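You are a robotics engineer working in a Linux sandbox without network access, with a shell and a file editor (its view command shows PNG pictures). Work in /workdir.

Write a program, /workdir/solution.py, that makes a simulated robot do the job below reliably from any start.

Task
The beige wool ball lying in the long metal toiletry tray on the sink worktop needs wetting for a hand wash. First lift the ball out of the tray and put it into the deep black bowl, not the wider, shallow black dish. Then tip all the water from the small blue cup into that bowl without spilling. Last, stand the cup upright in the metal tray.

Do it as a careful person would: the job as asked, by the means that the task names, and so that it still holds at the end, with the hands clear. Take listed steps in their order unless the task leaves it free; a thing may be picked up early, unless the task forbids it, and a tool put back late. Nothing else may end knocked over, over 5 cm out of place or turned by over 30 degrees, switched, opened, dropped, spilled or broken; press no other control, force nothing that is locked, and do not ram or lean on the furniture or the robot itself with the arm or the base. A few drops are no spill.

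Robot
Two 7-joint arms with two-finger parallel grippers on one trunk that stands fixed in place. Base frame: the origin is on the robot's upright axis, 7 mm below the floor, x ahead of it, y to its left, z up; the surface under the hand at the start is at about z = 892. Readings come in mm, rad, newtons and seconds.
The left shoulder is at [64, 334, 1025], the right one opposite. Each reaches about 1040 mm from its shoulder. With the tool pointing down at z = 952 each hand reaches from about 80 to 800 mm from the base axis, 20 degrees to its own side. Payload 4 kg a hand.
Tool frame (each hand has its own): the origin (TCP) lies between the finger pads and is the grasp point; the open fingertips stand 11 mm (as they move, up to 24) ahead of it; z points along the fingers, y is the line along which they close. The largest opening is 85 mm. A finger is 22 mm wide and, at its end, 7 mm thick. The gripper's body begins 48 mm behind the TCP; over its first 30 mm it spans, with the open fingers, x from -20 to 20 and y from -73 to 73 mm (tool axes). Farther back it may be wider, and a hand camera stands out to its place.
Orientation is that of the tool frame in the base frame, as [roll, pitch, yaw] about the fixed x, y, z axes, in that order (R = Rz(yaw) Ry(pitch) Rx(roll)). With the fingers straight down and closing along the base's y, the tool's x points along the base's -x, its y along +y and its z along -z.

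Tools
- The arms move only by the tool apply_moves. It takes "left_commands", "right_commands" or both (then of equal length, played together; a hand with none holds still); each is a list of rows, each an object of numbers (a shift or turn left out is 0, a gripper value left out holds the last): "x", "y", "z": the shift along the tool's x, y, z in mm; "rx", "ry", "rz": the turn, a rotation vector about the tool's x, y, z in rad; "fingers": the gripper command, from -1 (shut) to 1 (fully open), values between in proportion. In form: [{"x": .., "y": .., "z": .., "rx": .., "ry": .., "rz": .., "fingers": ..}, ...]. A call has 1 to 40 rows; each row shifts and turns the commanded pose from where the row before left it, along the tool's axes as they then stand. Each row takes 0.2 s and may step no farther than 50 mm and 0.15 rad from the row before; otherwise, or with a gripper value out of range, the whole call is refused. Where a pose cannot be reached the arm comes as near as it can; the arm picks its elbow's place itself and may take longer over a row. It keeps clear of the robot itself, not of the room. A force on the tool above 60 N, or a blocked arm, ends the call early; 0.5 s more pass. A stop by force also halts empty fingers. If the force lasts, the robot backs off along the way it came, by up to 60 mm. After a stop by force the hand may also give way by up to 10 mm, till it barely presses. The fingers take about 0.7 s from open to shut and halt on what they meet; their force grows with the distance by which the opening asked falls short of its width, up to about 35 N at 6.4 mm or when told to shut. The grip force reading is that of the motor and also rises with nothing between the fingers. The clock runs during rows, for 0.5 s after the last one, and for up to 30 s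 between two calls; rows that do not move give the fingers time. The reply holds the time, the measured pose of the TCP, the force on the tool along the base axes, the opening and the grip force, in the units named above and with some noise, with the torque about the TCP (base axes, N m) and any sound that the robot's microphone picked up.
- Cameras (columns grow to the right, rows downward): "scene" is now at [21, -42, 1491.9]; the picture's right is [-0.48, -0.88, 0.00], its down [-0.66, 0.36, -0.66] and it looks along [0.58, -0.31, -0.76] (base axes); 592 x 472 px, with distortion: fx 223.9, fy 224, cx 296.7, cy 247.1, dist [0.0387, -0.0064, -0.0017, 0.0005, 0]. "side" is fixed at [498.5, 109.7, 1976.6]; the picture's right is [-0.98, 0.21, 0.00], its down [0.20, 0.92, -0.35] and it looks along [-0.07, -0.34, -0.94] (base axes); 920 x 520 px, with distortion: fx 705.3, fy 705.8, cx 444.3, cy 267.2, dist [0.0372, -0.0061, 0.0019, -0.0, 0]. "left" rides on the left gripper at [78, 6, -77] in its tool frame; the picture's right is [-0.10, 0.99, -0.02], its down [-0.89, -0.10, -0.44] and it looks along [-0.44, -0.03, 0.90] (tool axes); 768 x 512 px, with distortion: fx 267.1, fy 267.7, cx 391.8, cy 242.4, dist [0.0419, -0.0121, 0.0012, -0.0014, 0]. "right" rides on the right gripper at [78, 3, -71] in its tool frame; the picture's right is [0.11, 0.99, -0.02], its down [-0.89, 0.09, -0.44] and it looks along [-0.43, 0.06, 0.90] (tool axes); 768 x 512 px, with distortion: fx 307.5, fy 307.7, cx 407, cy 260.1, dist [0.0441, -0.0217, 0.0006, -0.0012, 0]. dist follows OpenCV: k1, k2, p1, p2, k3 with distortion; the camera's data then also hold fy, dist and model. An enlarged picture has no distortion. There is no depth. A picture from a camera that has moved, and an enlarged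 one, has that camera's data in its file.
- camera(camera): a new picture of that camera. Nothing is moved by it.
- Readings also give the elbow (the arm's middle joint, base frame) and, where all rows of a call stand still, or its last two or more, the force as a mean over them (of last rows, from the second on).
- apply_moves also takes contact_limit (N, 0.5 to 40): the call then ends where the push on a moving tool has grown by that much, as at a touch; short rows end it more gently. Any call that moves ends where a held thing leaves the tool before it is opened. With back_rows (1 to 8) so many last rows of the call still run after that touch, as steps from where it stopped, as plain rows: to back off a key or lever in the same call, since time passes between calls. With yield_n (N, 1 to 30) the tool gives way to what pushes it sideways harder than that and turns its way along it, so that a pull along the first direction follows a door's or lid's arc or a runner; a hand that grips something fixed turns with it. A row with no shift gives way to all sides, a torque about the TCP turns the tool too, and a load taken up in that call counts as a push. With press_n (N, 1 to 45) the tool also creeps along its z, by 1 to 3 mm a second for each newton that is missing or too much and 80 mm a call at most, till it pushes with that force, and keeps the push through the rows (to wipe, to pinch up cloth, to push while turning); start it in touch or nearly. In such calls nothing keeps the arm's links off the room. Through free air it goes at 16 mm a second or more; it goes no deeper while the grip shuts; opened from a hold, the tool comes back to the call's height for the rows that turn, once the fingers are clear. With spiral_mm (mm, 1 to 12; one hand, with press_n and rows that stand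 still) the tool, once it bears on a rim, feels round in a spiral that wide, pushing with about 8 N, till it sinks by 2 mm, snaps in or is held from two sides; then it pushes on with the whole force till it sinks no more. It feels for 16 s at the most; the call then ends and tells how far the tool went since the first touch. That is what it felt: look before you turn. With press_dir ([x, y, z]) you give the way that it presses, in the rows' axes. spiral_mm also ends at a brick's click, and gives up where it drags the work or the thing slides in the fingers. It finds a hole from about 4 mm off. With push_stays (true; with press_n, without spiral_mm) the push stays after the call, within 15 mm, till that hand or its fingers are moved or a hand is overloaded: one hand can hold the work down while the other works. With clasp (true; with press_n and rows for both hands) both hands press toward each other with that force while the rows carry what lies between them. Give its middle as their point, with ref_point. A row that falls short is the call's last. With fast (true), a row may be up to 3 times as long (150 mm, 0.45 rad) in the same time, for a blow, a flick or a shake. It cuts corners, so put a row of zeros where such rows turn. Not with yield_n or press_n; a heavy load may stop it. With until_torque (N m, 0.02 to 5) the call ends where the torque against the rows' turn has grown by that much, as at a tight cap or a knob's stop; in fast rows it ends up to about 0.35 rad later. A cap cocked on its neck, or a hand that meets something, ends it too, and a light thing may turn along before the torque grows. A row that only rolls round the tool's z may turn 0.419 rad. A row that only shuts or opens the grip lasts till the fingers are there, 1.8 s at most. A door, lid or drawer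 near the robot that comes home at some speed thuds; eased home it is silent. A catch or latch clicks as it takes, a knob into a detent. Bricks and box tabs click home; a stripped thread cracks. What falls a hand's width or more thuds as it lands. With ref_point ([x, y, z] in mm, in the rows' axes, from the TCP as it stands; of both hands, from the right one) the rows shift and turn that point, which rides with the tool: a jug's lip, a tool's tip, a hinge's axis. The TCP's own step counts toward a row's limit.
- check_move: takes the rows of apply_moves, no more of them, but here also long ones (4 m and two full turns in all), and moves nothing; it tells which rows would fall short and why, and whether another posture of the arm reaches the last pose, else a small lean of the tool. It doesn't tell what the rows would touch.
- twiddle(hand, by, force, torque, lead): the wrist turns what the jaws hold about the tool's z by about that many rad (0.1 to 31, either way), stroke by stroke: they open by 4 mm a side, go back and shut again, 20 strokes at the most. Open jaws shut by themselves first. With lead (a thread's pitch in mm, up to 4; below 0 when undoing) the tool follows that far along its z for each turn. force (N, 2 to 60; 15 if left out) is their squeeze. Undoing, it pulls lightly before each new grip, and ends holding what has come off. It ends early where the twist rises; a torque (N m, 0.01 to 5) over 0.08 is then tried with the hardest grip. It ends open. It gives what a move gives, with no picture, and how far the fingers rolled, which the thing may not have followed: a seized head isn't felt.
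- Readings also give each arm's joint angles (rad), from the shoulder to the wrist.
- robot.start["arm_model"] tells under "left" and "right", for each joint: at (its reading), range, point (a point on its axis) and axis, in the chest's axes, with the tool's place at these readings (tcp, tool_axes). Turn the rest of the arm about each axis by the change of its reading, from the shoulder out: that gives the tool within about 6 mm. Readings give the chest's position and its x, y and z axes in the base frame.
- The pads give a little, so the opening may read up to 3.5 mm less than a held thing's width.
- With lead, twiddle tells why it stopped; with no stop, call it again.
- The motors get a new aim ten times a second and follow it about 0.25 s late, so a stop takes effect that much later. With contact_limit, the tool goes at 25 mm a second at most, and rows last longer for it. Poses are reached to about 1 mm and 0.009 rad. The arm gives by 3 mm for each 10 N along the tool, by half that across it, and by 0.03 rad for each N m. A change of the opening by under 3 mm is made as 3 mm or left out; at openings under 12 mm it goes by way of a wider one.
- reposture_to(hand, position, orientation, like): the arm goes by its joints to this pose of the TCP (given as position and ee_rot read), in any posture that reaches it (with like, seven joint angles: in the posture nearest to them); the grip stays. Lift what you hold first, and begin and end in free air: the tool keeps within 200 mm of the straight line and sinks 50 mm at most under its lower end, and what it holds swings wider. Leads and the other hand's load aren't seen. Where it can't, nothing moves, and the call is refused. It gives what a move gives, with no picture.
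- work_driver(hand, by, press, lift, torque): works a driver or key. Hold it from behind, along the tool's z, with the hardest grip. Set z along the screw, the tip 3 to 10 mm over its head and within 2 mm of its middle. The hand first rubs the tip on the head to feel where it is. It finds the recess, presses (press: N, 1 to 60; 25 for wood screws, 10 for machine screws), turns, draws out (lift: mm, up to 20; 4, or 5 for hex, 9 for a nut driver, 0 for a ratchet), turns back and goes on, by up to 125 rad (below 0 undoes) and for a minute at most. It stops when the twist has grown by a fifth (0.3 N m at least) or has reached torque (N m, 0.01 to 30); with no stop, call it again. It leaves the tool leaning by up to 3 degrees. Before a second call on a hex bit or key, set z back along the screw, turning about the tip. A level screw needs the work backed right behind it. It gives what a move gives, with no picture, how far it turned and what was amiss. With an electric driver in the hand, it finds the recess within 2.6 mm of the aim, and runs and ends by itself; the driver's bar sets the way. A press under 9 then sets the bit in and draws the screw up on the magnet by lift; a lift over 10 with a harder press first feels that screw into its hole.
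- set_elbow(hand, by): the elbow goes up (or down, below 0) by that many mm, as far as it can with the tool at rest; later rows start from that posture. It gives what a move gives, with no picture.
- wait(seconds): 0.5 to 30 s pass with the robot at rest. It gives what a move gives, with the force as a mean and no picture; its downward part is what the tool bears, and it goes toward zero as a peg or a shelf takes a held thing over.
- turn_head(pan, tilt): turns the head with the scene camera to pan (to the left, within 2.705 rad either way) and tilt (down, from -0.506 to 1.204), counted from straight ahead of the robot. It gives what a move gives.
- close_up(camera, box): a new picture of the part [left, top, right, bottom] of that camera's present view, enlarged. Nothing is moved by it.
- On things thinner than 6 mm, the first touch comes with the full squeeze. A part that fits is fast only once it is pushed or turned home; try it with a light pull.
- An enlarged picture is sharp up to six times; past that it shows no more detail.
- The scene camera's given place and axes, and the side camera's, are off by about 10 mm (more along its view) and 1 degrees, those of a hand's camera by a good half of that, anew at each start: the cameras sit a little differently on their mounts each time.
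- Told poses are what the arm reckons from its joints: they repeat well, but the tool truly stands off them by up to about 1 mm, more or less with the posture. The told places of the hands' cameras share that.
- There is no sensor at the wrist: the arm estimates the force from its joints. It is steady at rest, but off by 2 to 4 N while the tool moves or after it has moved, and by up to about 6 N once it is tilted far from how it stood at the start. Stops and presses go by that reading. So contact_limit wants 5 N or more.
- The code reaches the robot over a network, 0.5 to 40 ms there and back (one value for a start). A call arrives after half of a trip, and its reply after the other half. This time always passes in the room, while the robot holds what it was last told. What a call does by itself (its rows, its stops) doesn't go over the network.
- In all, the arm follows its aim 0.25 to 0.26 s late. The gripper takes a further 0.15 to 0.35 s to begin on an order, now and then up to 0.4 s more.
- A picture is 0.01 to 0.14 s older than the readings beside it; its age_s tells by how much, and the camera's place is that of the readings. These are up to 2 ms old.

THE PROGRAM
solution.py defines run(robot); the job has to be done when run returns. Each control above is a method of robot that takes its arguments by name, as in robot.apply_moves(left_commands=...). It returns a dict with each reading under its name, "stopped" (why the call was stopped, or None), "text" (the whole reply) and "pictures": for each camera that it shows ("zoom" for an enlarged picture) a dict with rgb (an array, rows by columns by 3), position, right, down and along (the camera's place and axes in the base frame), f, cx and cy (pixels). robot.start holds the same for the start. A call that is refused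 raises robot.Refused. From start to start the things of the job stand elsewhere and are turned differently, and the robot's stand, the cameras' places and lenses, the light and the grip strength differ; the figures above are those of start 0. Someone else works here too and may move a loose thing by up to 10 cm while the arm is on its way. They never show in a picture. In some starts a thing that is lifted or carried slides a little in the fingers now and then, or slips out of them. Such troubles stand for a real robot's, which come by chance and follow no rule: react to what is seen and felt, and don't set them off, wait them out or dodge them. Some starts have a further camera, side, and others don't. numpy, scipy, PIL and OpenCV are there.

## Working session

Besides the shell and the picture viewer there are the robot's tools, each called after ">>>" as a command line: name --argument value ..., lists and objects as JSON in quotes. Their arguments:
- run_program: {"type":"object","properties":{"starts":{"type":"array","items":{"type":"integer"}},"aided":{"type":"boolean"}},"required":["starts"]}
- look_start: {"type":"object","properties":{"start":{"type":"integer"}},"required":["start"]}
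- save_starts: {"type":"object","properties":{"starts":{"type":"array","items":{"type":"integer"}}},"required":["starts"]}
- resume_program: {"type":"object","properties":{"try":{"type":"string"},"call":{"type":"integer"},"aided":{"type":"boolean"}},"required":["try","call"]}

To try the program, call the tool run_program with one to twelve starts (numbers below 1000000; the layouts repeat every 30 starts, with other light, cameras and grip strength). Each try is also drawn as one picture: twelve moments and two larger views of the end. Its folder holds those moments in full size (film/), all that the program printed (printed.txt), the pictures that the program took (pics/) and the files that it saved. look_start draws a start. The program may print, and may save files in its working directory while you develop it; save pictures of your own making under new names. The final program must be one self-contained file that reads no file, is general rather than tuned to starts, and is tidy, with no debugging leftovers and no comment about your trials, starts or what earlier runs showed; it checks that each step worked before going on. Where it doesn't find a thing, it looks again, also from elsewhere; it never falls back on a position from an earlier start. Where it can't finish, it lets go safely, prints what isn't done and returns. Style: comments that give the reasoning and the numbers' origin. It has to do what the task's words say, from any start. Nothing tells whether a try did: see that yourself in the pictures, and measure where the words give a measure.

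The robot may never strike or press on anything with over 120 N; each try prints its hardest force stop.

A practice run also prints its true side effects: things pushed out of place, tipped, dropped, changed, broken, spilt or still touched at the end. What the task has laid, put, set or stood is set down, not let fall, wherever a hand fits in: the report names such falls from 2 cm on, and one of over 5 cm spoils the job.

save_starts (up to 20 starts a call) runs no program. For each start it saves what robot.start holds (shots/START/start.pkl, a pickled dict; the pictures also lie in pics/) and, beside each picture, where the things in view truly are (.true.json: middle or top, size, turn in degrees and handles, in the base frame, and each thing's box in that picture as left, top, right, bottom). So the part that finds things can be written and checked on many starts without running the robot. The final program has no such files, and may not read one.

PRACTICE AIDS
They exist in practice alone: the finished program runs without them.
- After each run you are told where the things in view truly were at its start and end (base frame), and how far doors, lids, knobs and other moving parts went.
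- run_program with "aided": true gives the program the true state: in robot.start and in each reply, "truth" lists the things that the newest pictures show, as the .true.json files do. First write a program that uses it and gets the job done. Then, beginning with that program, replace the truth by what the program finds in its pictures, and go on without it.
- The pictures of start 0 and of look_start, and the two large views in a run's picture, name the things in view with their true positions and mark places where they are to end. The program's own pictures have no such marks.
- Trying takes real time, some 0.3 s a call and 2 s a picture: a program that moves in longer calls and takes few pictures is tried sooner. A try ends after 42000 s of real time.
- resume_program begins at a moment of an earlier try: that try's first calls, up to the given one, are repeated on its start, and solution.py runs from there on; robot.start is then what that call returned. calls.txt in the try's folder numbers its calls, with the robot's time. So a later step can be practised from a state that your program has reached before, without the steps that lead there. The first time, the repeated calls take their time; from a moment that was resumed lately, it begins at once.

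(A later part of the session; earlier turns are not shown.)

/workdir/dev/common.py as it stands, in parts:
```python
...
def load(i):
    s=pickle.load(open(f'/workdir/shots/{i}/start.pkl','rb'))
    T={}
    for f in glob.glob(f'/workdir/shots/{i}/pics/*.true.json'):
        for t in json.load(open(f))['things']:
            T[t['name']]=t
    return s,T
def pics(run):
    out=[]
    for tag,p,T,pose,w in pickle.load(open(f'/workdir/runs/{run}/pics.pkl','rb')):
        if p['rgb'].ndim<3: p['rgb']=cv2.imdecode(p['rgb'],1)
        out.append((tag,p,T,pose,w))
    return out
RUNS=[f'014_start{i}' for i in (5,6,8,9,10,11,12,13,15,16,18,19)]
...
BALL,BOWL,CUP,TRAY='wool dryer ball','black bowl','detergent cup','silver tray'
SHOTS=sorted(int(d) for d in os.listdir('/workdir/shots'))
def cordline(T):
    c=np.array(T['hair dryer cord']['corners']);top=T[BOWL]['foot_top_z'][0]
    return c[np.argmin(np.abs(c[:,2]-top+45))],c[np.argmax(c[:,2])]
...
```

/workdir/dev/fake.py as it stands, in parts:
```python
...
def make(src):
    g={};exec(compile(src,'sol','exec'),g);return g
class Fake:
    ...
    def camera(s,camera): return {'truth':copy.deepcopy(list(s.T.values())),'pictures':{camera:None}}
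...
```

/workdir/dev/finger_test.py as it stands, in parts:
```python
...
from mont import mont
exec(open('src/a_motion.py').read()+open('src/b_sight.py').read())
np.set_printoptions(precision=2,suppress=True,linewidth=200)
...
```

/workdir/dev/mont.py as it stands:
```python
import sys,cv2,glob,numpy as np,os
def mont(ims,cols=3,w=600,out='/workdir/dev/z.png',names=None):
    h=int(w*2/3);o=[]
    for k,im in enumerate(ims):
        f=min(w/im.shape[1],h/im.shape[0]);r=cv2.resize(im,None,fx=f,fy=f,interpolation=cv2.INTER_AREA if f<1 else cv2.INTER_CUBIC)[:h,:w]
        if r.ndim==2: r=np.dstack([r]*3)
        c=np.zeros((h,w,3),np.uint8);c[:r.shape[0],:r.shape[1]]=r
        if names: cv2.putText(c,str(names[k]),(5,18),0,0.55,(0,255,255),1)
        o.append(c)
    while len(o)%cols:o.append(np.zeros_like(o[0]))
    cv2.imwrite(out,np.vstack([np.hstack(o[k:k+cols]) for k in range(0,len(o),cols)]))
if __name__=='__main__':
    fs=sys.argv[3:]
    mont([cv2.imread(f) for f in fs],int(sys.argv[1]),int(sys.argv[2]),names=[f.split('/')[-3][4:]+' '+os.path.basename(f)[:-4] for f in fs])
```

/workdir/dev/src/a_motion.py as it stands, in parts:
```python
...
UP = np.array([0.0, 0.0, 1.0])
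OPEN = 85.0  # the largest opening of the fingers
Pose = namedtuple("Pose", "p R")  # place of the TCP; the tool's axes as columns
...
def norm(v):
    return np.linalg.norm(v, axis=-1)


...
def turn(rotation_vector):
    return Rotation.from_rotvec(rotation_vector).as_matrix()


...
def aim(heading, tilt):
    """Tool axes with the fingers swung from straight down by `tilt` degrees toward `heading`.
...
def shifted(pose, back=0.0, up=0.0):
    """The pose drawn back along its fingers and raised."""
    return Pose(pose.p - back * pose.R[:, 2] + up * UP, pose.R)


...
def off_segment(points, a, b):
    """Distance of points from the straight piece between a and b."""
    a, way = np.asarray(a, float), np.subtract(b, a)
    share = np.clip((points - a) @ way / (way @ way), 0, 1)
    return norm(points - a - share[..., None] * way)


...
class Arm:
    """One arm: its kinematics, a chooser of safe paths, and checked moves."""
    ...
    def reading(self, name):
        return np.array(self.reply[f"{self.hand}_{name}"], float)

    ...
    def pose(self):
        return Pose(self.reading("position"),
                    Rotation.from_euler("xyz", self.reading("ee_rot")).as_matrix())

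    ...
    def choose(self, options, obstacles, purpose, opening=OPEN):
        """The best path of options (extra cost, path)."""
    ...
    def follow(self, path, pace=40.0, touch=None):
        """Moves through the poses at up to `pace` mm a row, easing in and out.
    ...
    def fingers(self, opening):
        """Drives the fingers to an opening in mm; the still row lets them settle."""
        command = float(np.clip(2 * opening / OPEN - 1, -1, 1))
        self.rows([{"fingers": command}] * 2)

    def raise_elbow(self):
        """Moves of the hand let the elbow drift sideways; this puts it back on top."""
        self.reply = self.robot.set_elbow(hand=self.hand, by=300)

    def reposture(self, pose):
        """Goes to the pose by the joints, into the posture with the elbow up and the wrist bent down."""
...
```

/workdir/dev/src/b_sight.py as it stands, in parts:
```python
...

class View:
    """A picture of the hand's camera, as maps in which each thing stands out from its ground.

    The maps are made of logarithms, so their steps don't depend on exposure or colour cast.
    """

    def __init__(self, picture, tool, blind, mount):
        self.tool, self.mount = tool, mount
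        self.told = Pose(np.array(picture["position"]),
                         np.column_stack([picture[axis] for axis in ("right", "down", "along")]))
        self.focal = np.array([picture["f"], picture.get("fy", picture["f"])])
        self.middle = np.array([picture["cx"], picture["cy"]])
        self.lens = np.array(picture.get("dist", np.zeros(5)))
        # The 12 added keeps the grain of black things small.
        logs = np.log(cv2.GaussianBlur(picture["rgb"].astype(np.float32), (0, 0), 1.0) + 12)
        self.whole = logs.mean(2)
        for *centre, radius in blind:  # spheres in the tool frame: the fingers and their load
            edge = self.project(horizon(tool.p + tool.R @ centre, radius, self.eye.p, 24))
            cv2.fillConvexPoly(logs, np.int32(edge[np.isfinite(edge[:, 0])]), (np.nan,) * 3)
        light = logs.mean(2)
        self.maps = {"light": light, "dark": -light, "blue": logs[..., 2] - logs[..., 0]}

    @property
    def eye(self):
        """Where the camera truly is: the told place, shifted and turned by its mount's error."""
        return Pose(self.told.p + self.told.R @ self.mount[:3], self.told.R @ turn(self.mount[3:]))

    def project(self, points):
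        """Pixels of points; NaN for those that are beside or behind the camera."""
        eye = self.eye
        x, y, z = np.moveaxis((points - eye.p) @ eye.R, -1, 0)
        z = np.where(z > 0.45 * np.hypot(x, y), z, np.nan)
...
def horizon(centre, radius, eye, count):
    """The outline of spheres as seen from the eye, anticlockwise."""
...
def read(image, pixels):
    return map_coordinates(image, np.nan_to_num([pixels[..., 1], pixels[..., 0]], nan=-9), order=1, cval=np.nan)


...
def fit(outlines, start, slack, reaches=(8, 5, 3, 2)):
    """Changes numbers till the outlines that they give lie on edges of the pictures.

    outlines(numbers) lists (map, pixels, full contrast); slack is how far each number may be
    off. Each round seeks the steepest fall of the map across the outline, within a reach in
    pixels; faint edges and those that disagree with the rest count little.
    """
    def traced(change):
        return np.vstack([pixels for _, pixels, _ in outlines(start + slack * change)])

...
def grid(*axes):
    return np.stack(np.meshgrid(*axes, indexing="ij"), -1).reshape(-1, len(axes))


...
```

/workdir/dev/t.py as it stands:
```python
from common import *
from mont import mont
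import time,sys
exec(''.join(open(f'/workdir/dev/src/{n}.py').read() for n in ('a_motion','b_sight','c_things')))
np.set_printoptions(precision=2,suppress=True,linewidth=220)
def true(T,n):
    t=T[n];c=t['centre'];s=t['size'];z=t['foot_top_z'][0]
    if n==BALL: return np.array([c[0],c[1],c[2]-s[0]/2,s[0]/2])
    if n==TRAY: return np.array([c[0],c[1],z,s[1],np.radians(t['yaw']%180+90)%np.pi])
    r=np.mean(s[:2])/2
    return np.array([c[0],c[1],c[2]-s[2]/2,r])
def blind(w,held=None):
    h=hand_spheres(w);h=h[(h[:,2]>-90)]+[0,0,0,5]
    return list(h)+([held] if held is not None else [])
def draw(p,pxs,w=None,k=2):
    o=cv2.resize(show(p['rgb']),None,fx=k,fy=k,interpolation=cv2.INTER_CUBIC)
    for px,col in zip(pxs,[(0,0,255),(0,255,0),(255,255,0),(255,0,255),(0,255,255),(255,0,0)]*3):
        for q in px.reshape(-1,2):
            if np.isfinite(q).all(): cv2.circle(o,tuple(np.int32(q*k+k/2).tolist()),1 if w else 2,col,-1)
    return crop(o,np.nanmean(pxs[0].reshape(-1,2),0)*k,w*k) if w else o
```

View /workdir/dev/z.png

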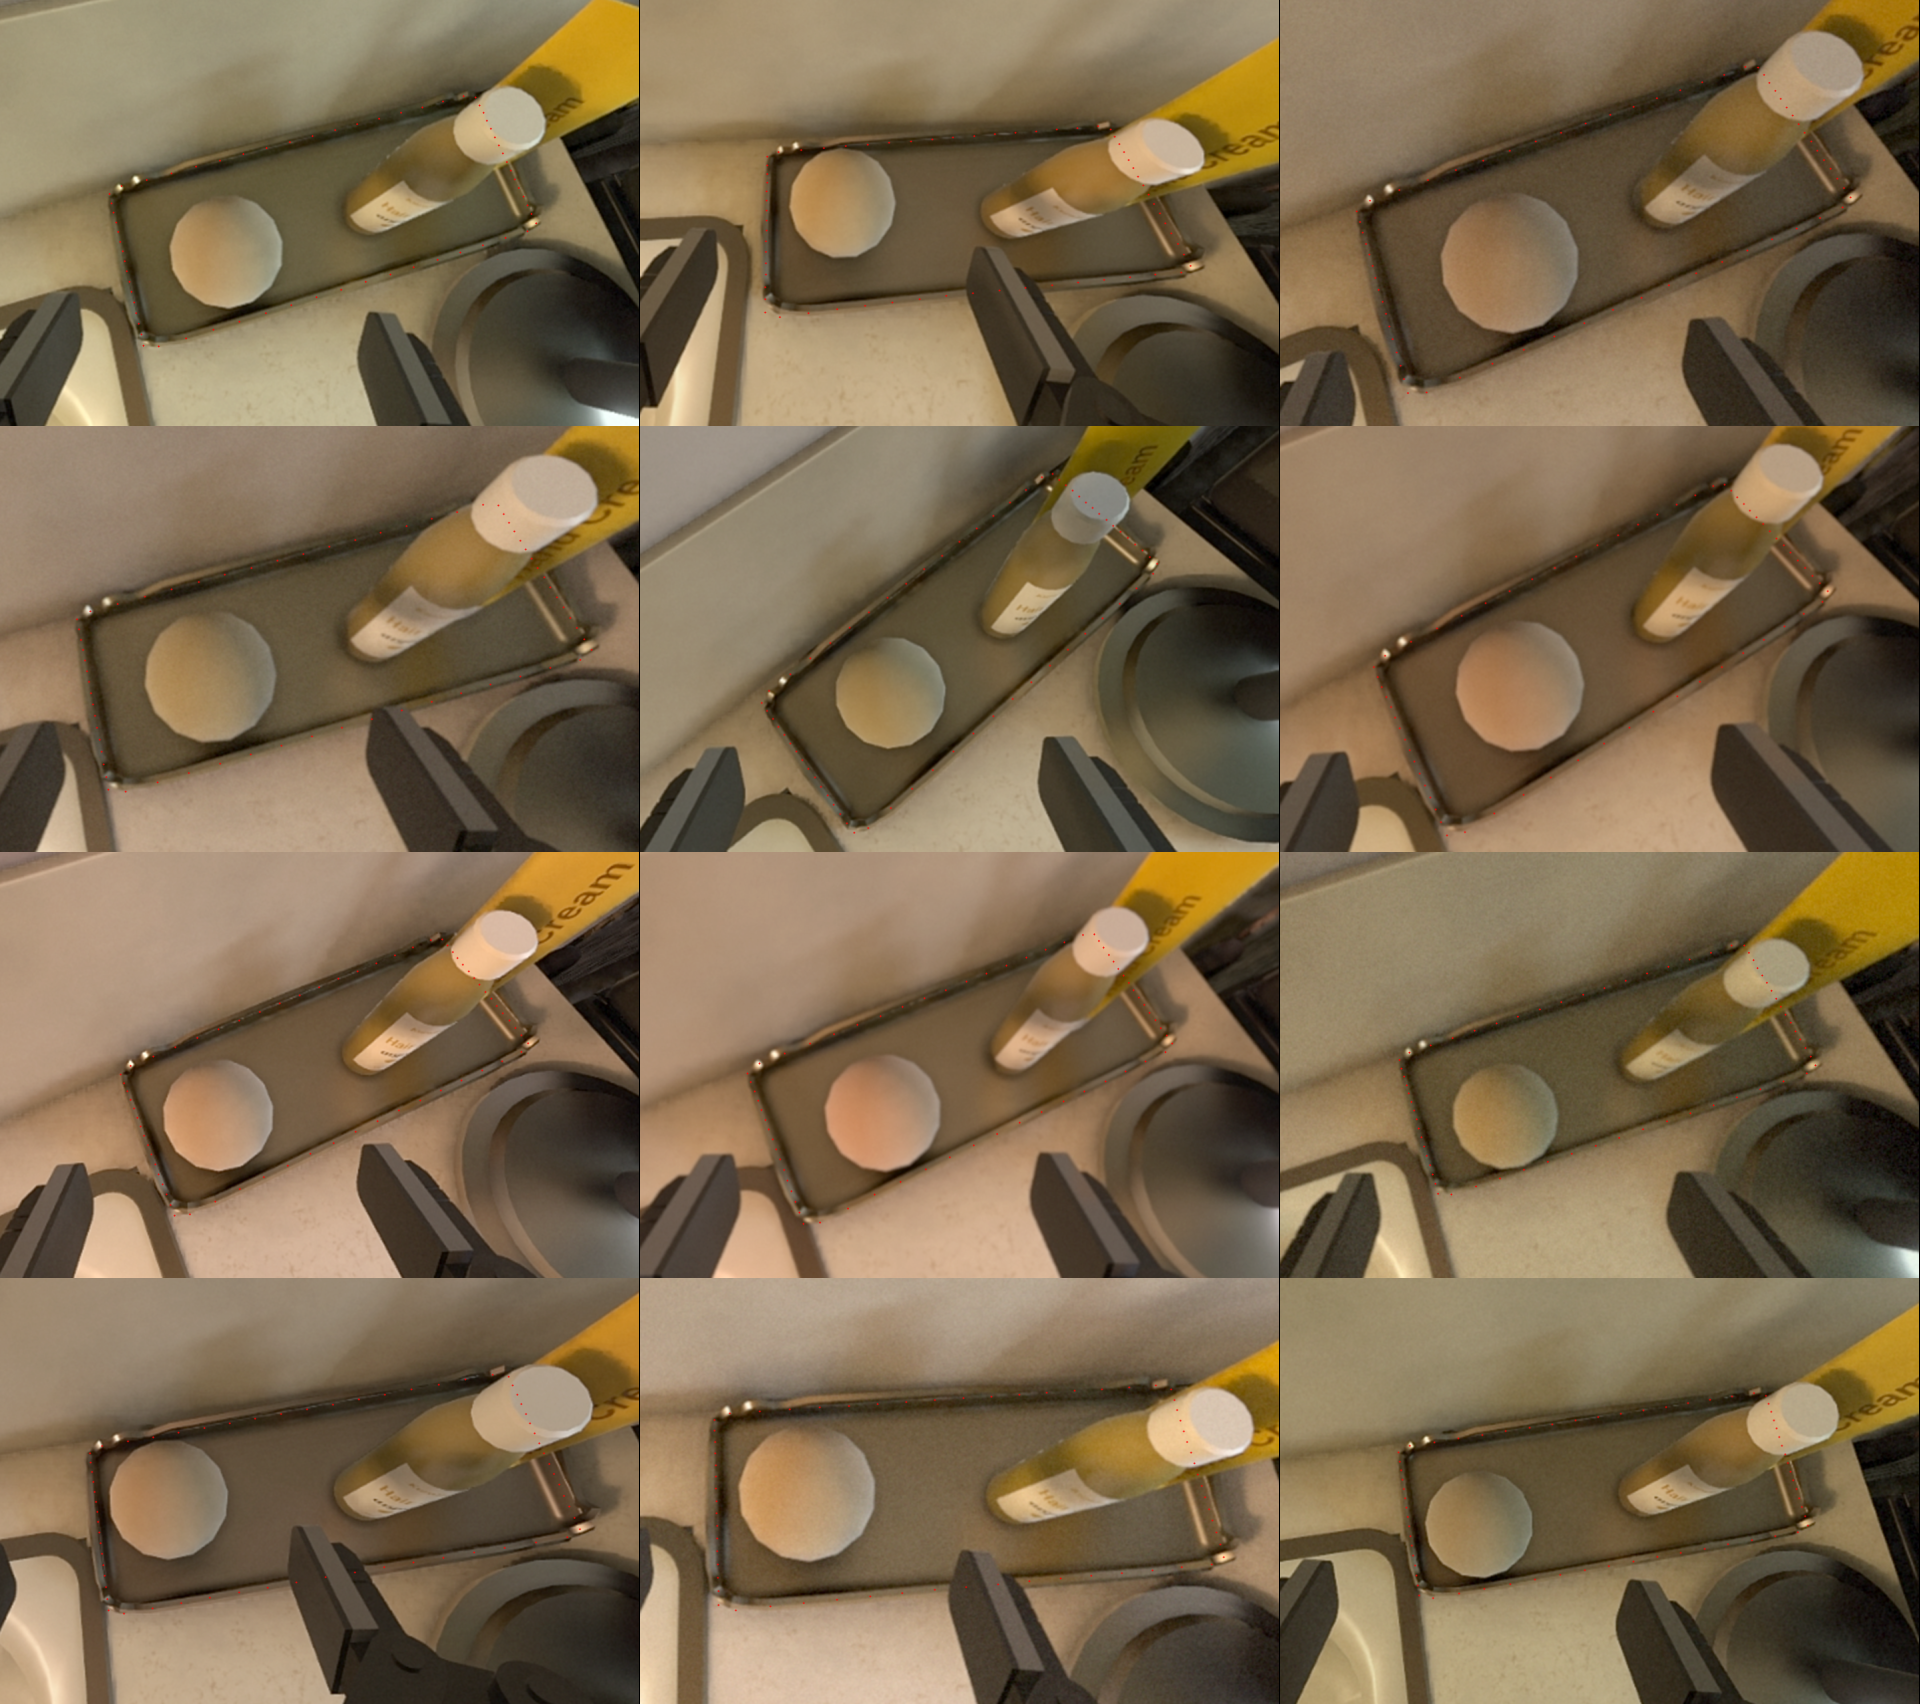

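```bash
cd /workdir/dev && grep -h -E "ball_grip|ball_lift|cup_grip|cup_lift|moved detergent|ball_at" ../runs/014_start{5,9,13}/log.txt | cut -c1-150; grep -l "cup_back" ../runs/*/log.txt; grep -h -B3 -A3 cup_back ../runs/*/log.txt | cut -c1-150; python3 -c "
from common import *
for i in (0,6,8,13): print(load(i)[1]['hair dryer cord']['corners'], load(i)[1][BOWL]['foot_top_z'])"
cat > cord_test.py <<'E'
from t import *
REF=pickle.load(open('ref3.pkl','rb'))
def find_cord(views,top):
    hs=np.linspace(0,280,15)[:,None]
    thin=[np.clip(cv2.morphologyEx(v.whole,cv2.MORPH_BLACKHAT,np.ones((11,11)))/0.5,0,1)+0*v.maps['light'] for v in views]
    lines=grid(np.arange(150,450,12),np.arange(-480,-180,12),np.arange(0.5,1,.05),np.arange(-.45,.05,.05))
    for step in (12,4,1.3):
        P=np.c_[lines[:,:2],[top]*len(lines)][:,None]+hs*np.c_[lines[:,2:],[1]*len(lines)][:,None]
        s=np.hstack([read(maximum_filter(np.nan_to_num(m),int(step*.6)+1),v.project(P)) for m,v in zip(thin,views)])
        s=np.nansum(s,1)/s.shape[1]
        o=np.argsort(-s)[:300];best=P[o[0]],s[o[0]]
        lines=(lines[o][:,None]+grid(*[(-1,0,1)]*4)*step/3*(1,1,.004,.004)).reshape(-1,4)
    return best
ims=[]
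for run in RUNS:
    mount=REF[run].copy()
    D={d[0]:d for d in pics(run)}
    V={t:View(D[t][1],Pose(*D[t][3]),blind(85),mount) for t in ('s1','s2')};t0=time.time()
    T=D['s3'][2];top=T[BOWL]['foot_top_z'][0]
    P,s=find_cord(list(V.values()),top)
    print(run[9:],round(s,2),off_segment(P[[0,7,14]],*cordline(T)).round(),P[0].round(),((P[-1]-P[0])/280).round(2),'%.1fs'%(time.time()-t0))
    for t in V: ims.append(draw(D[t][1],[V[t].project(P),V[t].project(np.linspace(*cordline(T),30))]))
mont(ims[:12],3,640)
E
python3 cord_test.py
```

```text
ball_at 29.3 w 85.1 0.1 F [-0.4 -0.7 -1.5] q [ 0.37  0.81  0.1   1.21  0.59  0.64 -1.06]
ball_grip 30.9 w 52.8 5.2 F [-1.6  0.1  0.8] q [ 0.37  0.8   0.1   1.21  0.59  0.64 -1.06]
ball_lift 34.0 w 52.4 3.9 F [ 0.8 -0.3 -1.3] q [ 0.4   0.62  0.06  1.17  0.53  0.87 -0.96]
cup_grip 58.2 w 67.6 23.1 F [-1.3 -1.9  0.6] q [ 1.14  0.63  0.23  1.92  0.54  1.36 -2.62]
   moved detergent cup [343.0, -230.0, 918.0] [344.0, -229.0, 942.0] tilt 0 rel [-5.8 -0.1  9.5]
cup_lift 60.0 w 67.6 23.4 F [ 0.4 -4.4 -2. ] q [ 1.12  0.58  0.21  1.89  0.55  1.43 -2.6 ]
   moved detergent cup [344.0, -229.0, 942.0] [414.0, -198.0, 1046.0] tilt 0 rel [-4.9 -0.5  9.6]
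   moved detergent cup [414.0, -198.0, 1046.0] [533.0, -239.0, 1022.0] tilt 0 rel [-5.2 -0.3  9.9]
   moved detergent cup [533.0, -239.0, 1022.0] [534.0, -238.0, 976.0] tilt 50 rel [-4.8  0.1  9.6]
   moved detergent cup [534.0, -238.0, 976.0] [533.0, -238.0, 1054.0] tilt 120 rel [-5.1  0.7  9.1]
   moved detergent cup [533.0, -238.0, 1054.0] [413.0, -197.0, 1047.0] tilt 0 rel [-4.9 -0.8  9.2]
   moved detergent cup [413.0, -197.0, 1047.0] [759.0, -184.0, 1038.0] tilt 0 rel [-4.8  0.2  9.7]
   moved detergent cup [759.0, -184.0, 1038.0] [815.0, -218.0, 957.0] tilt 0 rel [-5.1  0.2  9.5]
   moved detergent cup [815.0, -218.0, 957.0] [815.0, -217.0, 922.0] tilt 0 rel [-4.7 -0.3  9.5]
ball_at 23.4 w 85.2 0.0 F [-0.4 -0.3  0.5] q [ 0.31  0.89  0.15  0.79  0.41  0.83 -0.78]
ball_grip 25.8 w 59.5 3.7 F [-0.7  0.9  4.6] q [ 0.31  0.89  0.15  0.79  0.41  0.83 -0.78]
ball_lift 28.1 w 59.5 4.0 F [ 0.7 -0.4 -0.2] q [ 0.35  0.76  0.13  0.67  0.39  1.09 -0.71]
cup_grip 51.9 w 76.3 17.4 F [-1.7  0.6  2.1] q [ 1.31  0.4   0.19  1.94  0.79  1.39 -2.39]
   moved detergent cup [379.0, -170.0, 1009.0] [379.0, -171.0, 1032.0] tilt 0 rel [-3.9 -0.6  8.9]
cup_lift 53.6 w 76.3 17.2 F [-0.1  0.  -1.6] q [ 1.31  0.36  0.19  1.92  0.79  1.44 -2.34]
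   moved detergent cup [379.0, -171.0, 1032.0] [448.0, -183.0, 1150.0] tilt 0 rel [-4.5  0.3  8.9]
   moved detergent cup [448.0, -183.0, 1150.0] [581.0, -229.0, 1125.0] tilt 0 rel [-4.1  0.4  9.1]
   moved detergent cup [581.0, -229.0, 1125.0] [581.0, -229.0, 1066.0] tilt 51 rel [-4.2  0.3  8.5]
   moved detergent cup [581.0, -229.0, 1066.0] [580.0, -229.0, 1154.0] tilt 121 rel [-4.5 -0.   8.4]
   moved detergent cup [580.0, -229.0, 1154.0] [448.0, -182.0, 1150.0] tilt 1 rel [-3.9 -0.1  8.9]
   moved detergent cup [448.0, -182.0, 1150.0] [841.0, -211.0, 1127.0] tilt 1 rel [-3.3  0.4 10. ]
   moved detergent cup [841.0, -211.0, 1127.0] [898.0, -244.0, 1047.0] tilt 1 rel [-3.5  0.2 10.7]
   moved detergent cup [898.0, -244.0, 1047.0] [899.0, -243.0, 1013.0] tilt 0 rel [-3.2 -0.4 10.1]
ball_at 31.5 w 85.0 0.1 F [-0.8  1.   0.5] q [ 0.76  0.89  0.49  1.23  0.38  0.57 -1.15]
ball_grip 33.7 w 50.7 5.1 F [-0.7  0.7  3.1] q [ 0.76  0.89  0.5   1.24  0.38  0.57 -1.15]
ball_lift 36.0 w 50.7 4.6 F [ 0.6  0.2 -1.6] q [ 0.83  0.7   0.49  1.21  0.39  0.8  -1.08]
cup_grip 60.8 w 68.6 23.4 F [1.8 1.5 2.1] q [ 1.42  0.71  0.56  1.96  0.24  1.33 -2.55]
   moved detergent cup [272.0, -229.0, 902.0] [272.0, -230.0, 927.0] tilt 0 rel [-4.7  0.4  9. ]
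cup_lift 62.5 w 68.6 23.7 F [ 2.3  0.9 -1.7] q [ 1.43  0.65  0.58  1.95  0.26  1.39 -2.54]
   moved detergent cup [272.0, -230.0, 927.0] [401.0, -108.0, 1032.0] tilt 0 rel [-4.5  0.6  8.8]
   moved detergent cup [401.0, -108.0, 1032.0] [484.0, -203.0, 1007.0] tilt 0 rel [-4.7 -0.2  8.5]
   moved detergent cup [484.0, -203.0, 1007.0] [483.0, -202.0, 980.0] tilt 53 rel [-5.5 -0.4  7.8]
   moved detergent cup [483.0, -202.0, 980.0] [483.0, -202.0, 1039.0] tilt 120 rel [-6.2  0.2  6.6]
   moved detergent cup [483.0, -202.0, 1039.0] [400.0, -105.0, 1030.0] tilt 0 rel [-6.6  0.1  6.5]
   moved detergent cup [400.0, -105.0, 1030.0] [740.0, -74.0, 1022.0] tilt 0 rel [-6.5 -0.5  6.4]
   moved detergent cup [740.0, -74.0, 1022.0] [794.0, -111.0, 906.0] tilt 0 rel [-33.3  -1.   27.6]
../runs/014_start19/log.txt
   moved detergent cup [292.0, -272.0, 880.0] [293.0, -270.0, 887.0] tilt 1 rel [-21.2  -0.6  18.2]
cup_lift 53.2 w 67.1 24.8 F [ 0.9 -1.6 -1.7] q [ 1.13  0.58  0.13  2.13  0.56  1.27 -2.79]
   moved detergent cup [293.0, -270.0, 887.0] [292.0, -271.0, 881.0] tilt 1 rel [-21.   -0.1  18.2]
cup_back 54.8 w 67.1 23.9 F [ 0.1 -1.7  0.2] q [ 1.13  0.6   0.13  2.13  0.56  1.25 -2.8 ]
cup_again 57.5 w 85.0 0.0 F [ 0.1 -2.  -0.6] q [ 1.15  0.55  0.12  2.06  0.52  1.36 -2.75]
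  plan cup: #3 of 5/15 cost 0.9 head -80 tilt 55 room [ 15.  77.  78. 161. 101. 249.] play 0.23 miss 0.0 travel 0.9
cup1 59.3 w 85.0 0.0 F [-0.6 -2.3 -1.5] q [ 1.18  0.39  0.12  1.93  0.51  1.63 -2.63]
[[599.0, -455.0, 1382.0], [599.0, -455.0, 1382.0], [203.0, -333.0, 846.0], [203.0, -343.0, 395.0]] [892.0, 974.0]
[[761.0, -348.0, 1509.0], [761.0, -348.0, 1509.0], [314.0, -281.0, 924.0], [316.0, -292.0, 432.0]] [974.0, 1064.0]
[[707.0, -327.0, 1507.0], [707.0, -327.0, 1507.0], [260.0, -264.0, 923.0], [262.0, -274.0, 431.0]] [973.0, 1063.0]
[[622.0, -358.0, 1379.0], [622.0, -358.0, 1379.0], [212.0, -286.0, 841.0], [214.0, -295.0, 388.0]] [887.0, 970.0]
5 0.7 [18. 17. 39.] [ 231. -353.  903.] [ 0.82 -0.03  1.  ] 0.8s
6 0.65 [23. 12. 14.] [ 323. -283.  974.] [ 0.89 -0.08  1.  ] 0.7s
8 0.69 [19.  8. 21.] [ 275. -273.  973.] [ 0.89 -0.03  1.  ] 0.6s
9 0.48 [23. 22. 62.] [ 247. -333.  992.] [0.73 0.02 1.  ] 0.6s
10 0.71 [22. 10. 42.] [ 213. -363.  853.] [ 0.74 -0.01  1.  ] 0.6s
11 0.65 [17. 12. 36.] [ 242. -376.  879.] [ 0.79 -0.08  1.  ] 0.7s
12 0.64 [23. 16. 38.] [ 221. -369.  945.] [ 0.88 -0.03  1.  ] 0.6s
13 0.67 [15.  6. 26.] [ 242. -307.  887.] [0.78 0.01 1.  ] 0.9s
15 0.69 [18.  9. 33.] [ 249. -348.  858.] [ 0.77 -0.05  1.  ] 1.0s
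16 0.5 [18. 30. 63.] [ 282. -396.  962.] [0.73 0.02 1.  ] 0.9s
18 0.53 [21. 26. 56.] [ 270. -380.  982.] [0.79 0.02 1.  ] 1.0s
19 0.69 [18.  5. 27.] [ 245. -347.  866.] [ 0.79 -0.01  1.  ] 0.6s
38 0.62 [15.  9. 26.] [ 286. -280.  973.] [0.81 0.02 1.  ] 0.6s
68 0.62 [15.  9. 24.] [ 283. -277.  973.] [0.83 0.01 1.  ] 0.6s
98 0.63 [15. 11. 25.] [ 285. -279.  973.] [0.79 0.02 1.  ] 0.7s
128 0.63 [15.  8. 24.] [ 285. -279.  973.] [0.82 0.01 1.  ] 0.6s
36 0.59 [15. 24. 41.] [ 334. -288.  974.] [0.73 0.02 1.  ] 0.6s
66 0.58 [15. 24. 41.] [ 334. -288.  974.] [0.74 0.02 1.  ] 0.6s
96 0.61 [19. 14. 16.] [ 329. -284.  974.] [ 0.84 -0.07  1.  ] 0.7s
126 0.56 [15. 20. 36.] [ 334. -291.  974.] [0.77 0.02 1.  ] 0.6s
156 0.63 [13. 14. 29.] [ 341. -295.  974.] [0.75 0.01 1.  ] 0.5s
```

View /workdir/dev/z.png

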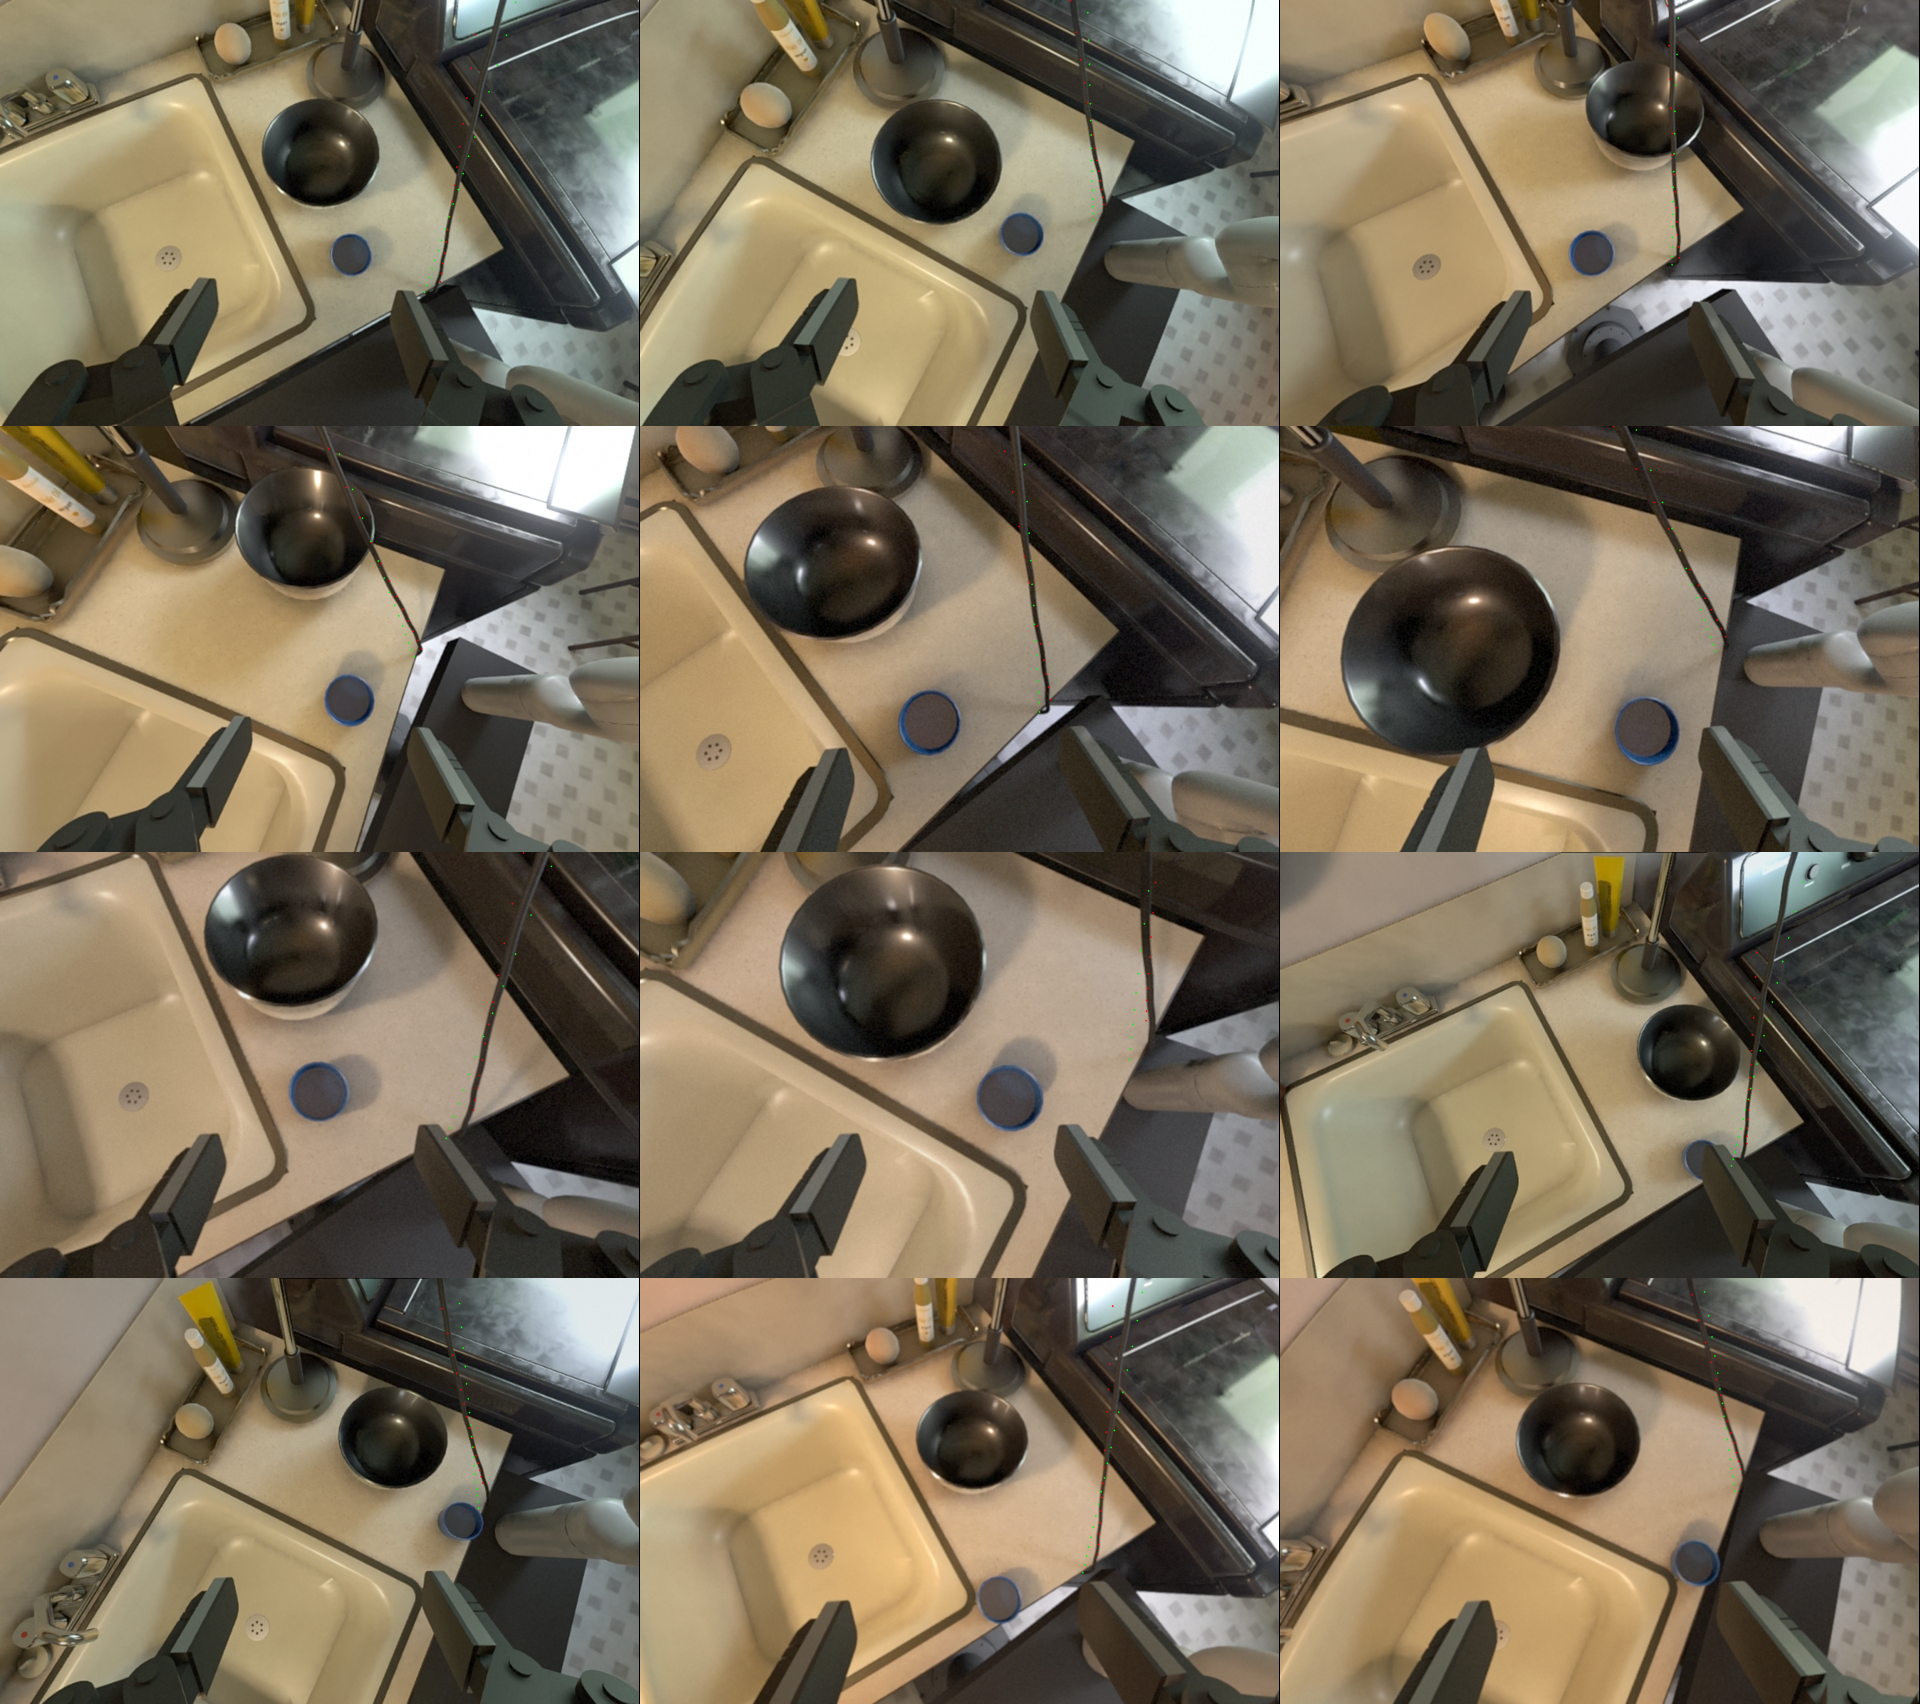

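```bash
cd /workdir/dev && sed -i "s/np.linspace(0,280,15)/np.linspace(20,440,22)/; s/for t in ('s1','s2')};t0/for t in ('s1','s2')};V['start_scene']=View(D['start_scene'][1],None,[],np.zeros(6));t0/; s/P\[\[0,7,14\]\]/P[[0,6,13,21]]/; s/np.ones((11,11))/np.ones((15,15))/; s#/280#/420#; s/in (12,4,1.3)/in (12,4)/" cord_test.py && python3 cord_test.py
```

```text
5 0.56 [15. 12. 34. 60.] [ 249. -353.  923.] [ 0.95 -0.27  1.  ] 1.1s
6 0.5 [12. 19. 35. 55.] [ 353. -292.  994.] [0.73 0.02 1.  ] 1.0s
8 0.38 [68. 48. 26.  5.] [ 378. -320.  993.] [ 0.6 -0.   1. ] 1.0s
9 0.37 [67. 52. 36. 24.] [ 219. -259. 1012.] [ 0.87 -0.37  1.  ] 1.0s
10 0.57 [19. 10. 42. 80.] [ 209. -336.  873.] [ 0.97 -0.4   1.  ] 0.9s
11 0.45 [ 19.  33.  63. 100.] [ 246. -364.  899.] [ 0.78 -0.02  1.  ] 1.0s
12 0.39 [20. 13. 35. 65.] [ 240. -373.  965.] [ 0.88 -0.03  1.  ] 1.0s
13 0.49 [11.  9. 30. 54.] [ 249. -292.  907.] [ 0.93 -0.22  1.  ] 1.0s
15 0.54 [10. 11. 20. 31.] [ 267. -345.  878.] [ 0.83 -0.25  1.  ] 1.0s
16 0.41 [175. 179. 188. 202.] [ 268. -213.  982.] [ 0.5  -0.23  1.  ] 1.4s
18 0.37 [21. 26. 56. 94.] [ 283. -380. 1002.] [0.83 0.02 1.  ] 1.4s
19 0.53 [26.  9. 21. 47.] [ 237. -320.  886.] [ 0.97 -0.2   1.  ] 1.7s
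38 0.45 [ 35.  63.  96. 134.] [ 280. -248.  993.] [0.5  0.02 1.  ] 1.0s
68 0.49 [10. 17. 38. 64.] [ 305. -279.  993.] [ 0.97 -0.15  1.  ] 1.0s
98 0.46 [ 9. 15. 29. 46.] [ 308. -279.  993.] [ 0.9  -0.15  1.  ] 1.0s
128 0.44 [33. 16. 11. 33.] [ 277. -255.  993.] [ 0.95 -0.15  1.  ] 1.2s
36 0.42 [13. 10. 10. 14.] [ 370. -302.  994.] [ 0.8  -0.08  1.  ] 1.0s
66 0.51 [34. 23. 19. 30.] [ 328. -274.  994.] [ 0.92 -0.1   1.  ] 1.0s
96 0.39 [35. 38. 43. 50.] [ 387. -322.  994.] [ 0.85 -0.1   1.  ] 1.0s
126 0.45 [18.  5. 29. 57.] [ 345. -284.  994.] [ 0.97 -0.2   1.  ] 1.0s
156 0.5 [18.  3. 26. 54.] [ 345. -284.  994.] [ 0.97 -0.18  1.  ] 1.0s
```

```bash
cd /workdir/dev && cp src/a_motion.py src/old_motion.py && python3 - <<'E'
s=open('src/b_sight.py').read()
a=s.index('class View');b=s.index('    @property\n    def eye')
s=s[:a]+'''class View:
    """A picture of the hand's camera, as maps in which each thing stands out from its ground.

    The maps are made of logarithms, so their steps don't depend on exposure or colour cast.
    """

    def __init__(self, picture, tool, mount, blind=()):
        """`blind` lists spheres in the tool frame that block the view: the fingers and their load."""
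        self.tool, self.mount = tool, mount
        self.told = Pose(np.array(picture["position"]),
                         np.column_stack([picture[axis] for axis in ("right", "down", "along")]))
        self.focal = np.array([picture["f"], picture.get("fy", picture["f"])])
        self.middle = np.array([picture["cx"], picture["cy"]])
        self.lens = np.array(picture.get("dist", np.zeros(5)))
        # Adding 12 grey levels keeps the grain of black things small.
        logs = np.log(cv2.GaussianBlur(picture["rgb"].astype(np.float32), (0, 0), 1.0) + 12)
        self.whole = logs.mean(2)
        for *centre, radius in blind:
            edge = self.project(horizon(tool.p + tool.R @ centre, radius, self.eye.p, 24))
            cv2.fillConvexPoly(logs, np.int32(edge[np.isfinite(edge[:, 0])]), (np.nan,) * 3)
        light = logs.mean(2)
        self.maps = {"light": light, "dark": -light, "blue": logs[..., 2] - logs[..., 0]}

'''+s[b:]
open('src/b_sight.py','w').write(s)
E
cat > src/survey_only.py <<'E'

import pickle
LOG=[]
def dev(*a): LOG.append(' '.join(map(str,a)))
BALL,BOWL,CUP,TRAY='wool dryer ball','black bowl','detergent cup','silver tray'
def run(robot):
    arm=Arm(robot,'right');left=Arm(robot,'left');pics=[];T={t['name']:t for t in robot.start['truth']}
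    def look(tag):
        r=robot.camera(camera='right');T.update({t['name']:t for t in r['truth']})
        p=dict(r['pictures']['right']);p['rgb']=cv2.imencode('.png',p['rgb'])[1]
        pics.append((tag,p,dict(T),tuple(arm.pose),arm.width))
    head=[(lambda p:norm(p-(0,-20,1500))-70,40)]
    def aside(a,p): a.follow(a.choose([(0,[Pose(np.array(p),a.pose.R@turn([0,0,r]))]) for r in (-1.2,-.6,0,.6,1.2)],head,'aside'))
    try:
        aside(left,(330.,400,1220))
        p0=arm.pose.p
        arm.follow([Pose(np.array([min(p0[0],320),p0[1],1240]),arm.pose.R)],20)
        aside(arm,(350.,-130,1220))
        arm.reposture(Pose(np.array([330.,-140,1230]),aim(-30,38)));look('A')
        arm.follow([Pose(np.array([420.,-120,1210]),aim(-65,33))]);look('B')
        arm.follow([Pose(np.array([480.,0,1190]),aim(-55,42))]);look('C')
        arm.follow([Pose(np.array([600.,-80,1200]),aim(-10,48))]);look('D')
        top=T[BOWL]['foot_top_z'][0]
        if int(robot.start['pictures']['right']['cx'])%2:
            arm.raise_elbow()
            c=np.array(T[BALL]['centre']);rb=T[BALL]['size'][0]/2
            path=arm.choose([(((t-40)/30)**2,[shifted(g,70,70),shifted(g,50,15),g]) for t in range(30,66,5) for g in [Pose(c+2*UP,aim(-10,t))]],head,'ball')
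            arm.follow(path);arm.fingers(2*rb-18);g=path[-1]
            arm.follow([shifted(g,0,50)])
            d=Pose(np.array([T[TRAY]['centre'][0]-110,T[TRAY]['centre'][1]+55,g.p[2]-3]),g.R)
            arm.follow([shifted(d,0,50),shifted(d,0,12)]);arm.follow([d],10,touch=7);arm.fingers(OPEN)
            arm.follow([shifted(d,50,15)]);look('w2');arm.follow([shifted(d,70,70)]);look('w1')
            arm.follow([Pose(np.array([600.,-80,1200]),aim(-10,48))]);look('wD')
            arm.follow([Pose(np.array([480.,0,1190]),aim(-55,42))]);look('wC')
    except Trouble as e: print('TROUBLE',e);look('trouble')
    finally: pickle.dump(pics,open('pics.pkl','wb'))
E
cat src/a_motion.py src/survey_only.py > ../solution.py
python3 - <<'E'
from fake import *
import os
os.chdir('/tmp')
g=make(open('/workdir/solution.py').read().replace("p=dict(r['pictures']['right']);p['rgb']=cv2.imencode('.png',p['rgb'])[1]","p=None;dev(tag,arm.reading('joint angles').round(1))"))
for i in SHOTS:
    r=Fake(g,i);r.start['pictures']['right']={'cx':1};g['LOG'].clear();g['run'](r)
    if i in (0,1,158) or r.start['right_position'][0]>470: print(i,r.start['right_position'],g['LOG'][1])
print(*g['LOG'],sep='\n')
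E
```

```text
0 [314.9, -335.2, 1224.2]   plan aside: #4 of 5/5 cost 3.4 head 85 tilt 0 room [123.] play 0.03 miss 0.0 travel 1.4
1 [359.2, -407.5, 1203.0]   plan aside: #0 of 2/5 cost 1.4 head 106 tilt 0 room [181.] play 0.14 miss 0.0 travel 0.8
TROUBLE the arm fell short of its aim
9 [499.1, -335.3, 1129.3] trouble [ 0.5 -0.1  0.4  1.3  0.   1.9 -3.1]
TROUBLE the arm fell short of its aim
12 [498.8, -335.6, 1129.4] trouble [ 0.8 -0.1  0.6  1.3  0.1  1.9 -3.1]
TROUBLE the arm fell short of its aim
63 [498.2, -335.5, 1129.8] trouble [ 0.8 -0.1  0.6  1.3  0.1  1.9 -3.1]
TROUBLE the arm fell short of its aim
72 [499.4, -335.3, 1129.4] trouble [ 0.8 -0.1  0.6  1.3  0.1  1.9 -3.1]
TROUBLE the arm fell short of its aim
102 [498.6, -335.1, 1129.4] trouble [ 0.8 -0.1  0.6  1.3  0.1  1.9 -3.1]
TROUBLE the arm fell short of its aim
158 [498.9, -335.4, 1129.4] trouble [ 0.8 -0.1  0.6  1.3  0.1  1.9 -3.1]
  plan aside: #3 of 4/5 cost 0.7 head 90 tilt 0 room [120.] play 0.19 miss 0.0 travel 0.8
trouble [ 0.8 -0.1  0.6  1.3  0.1  1.9 -3.1]
```

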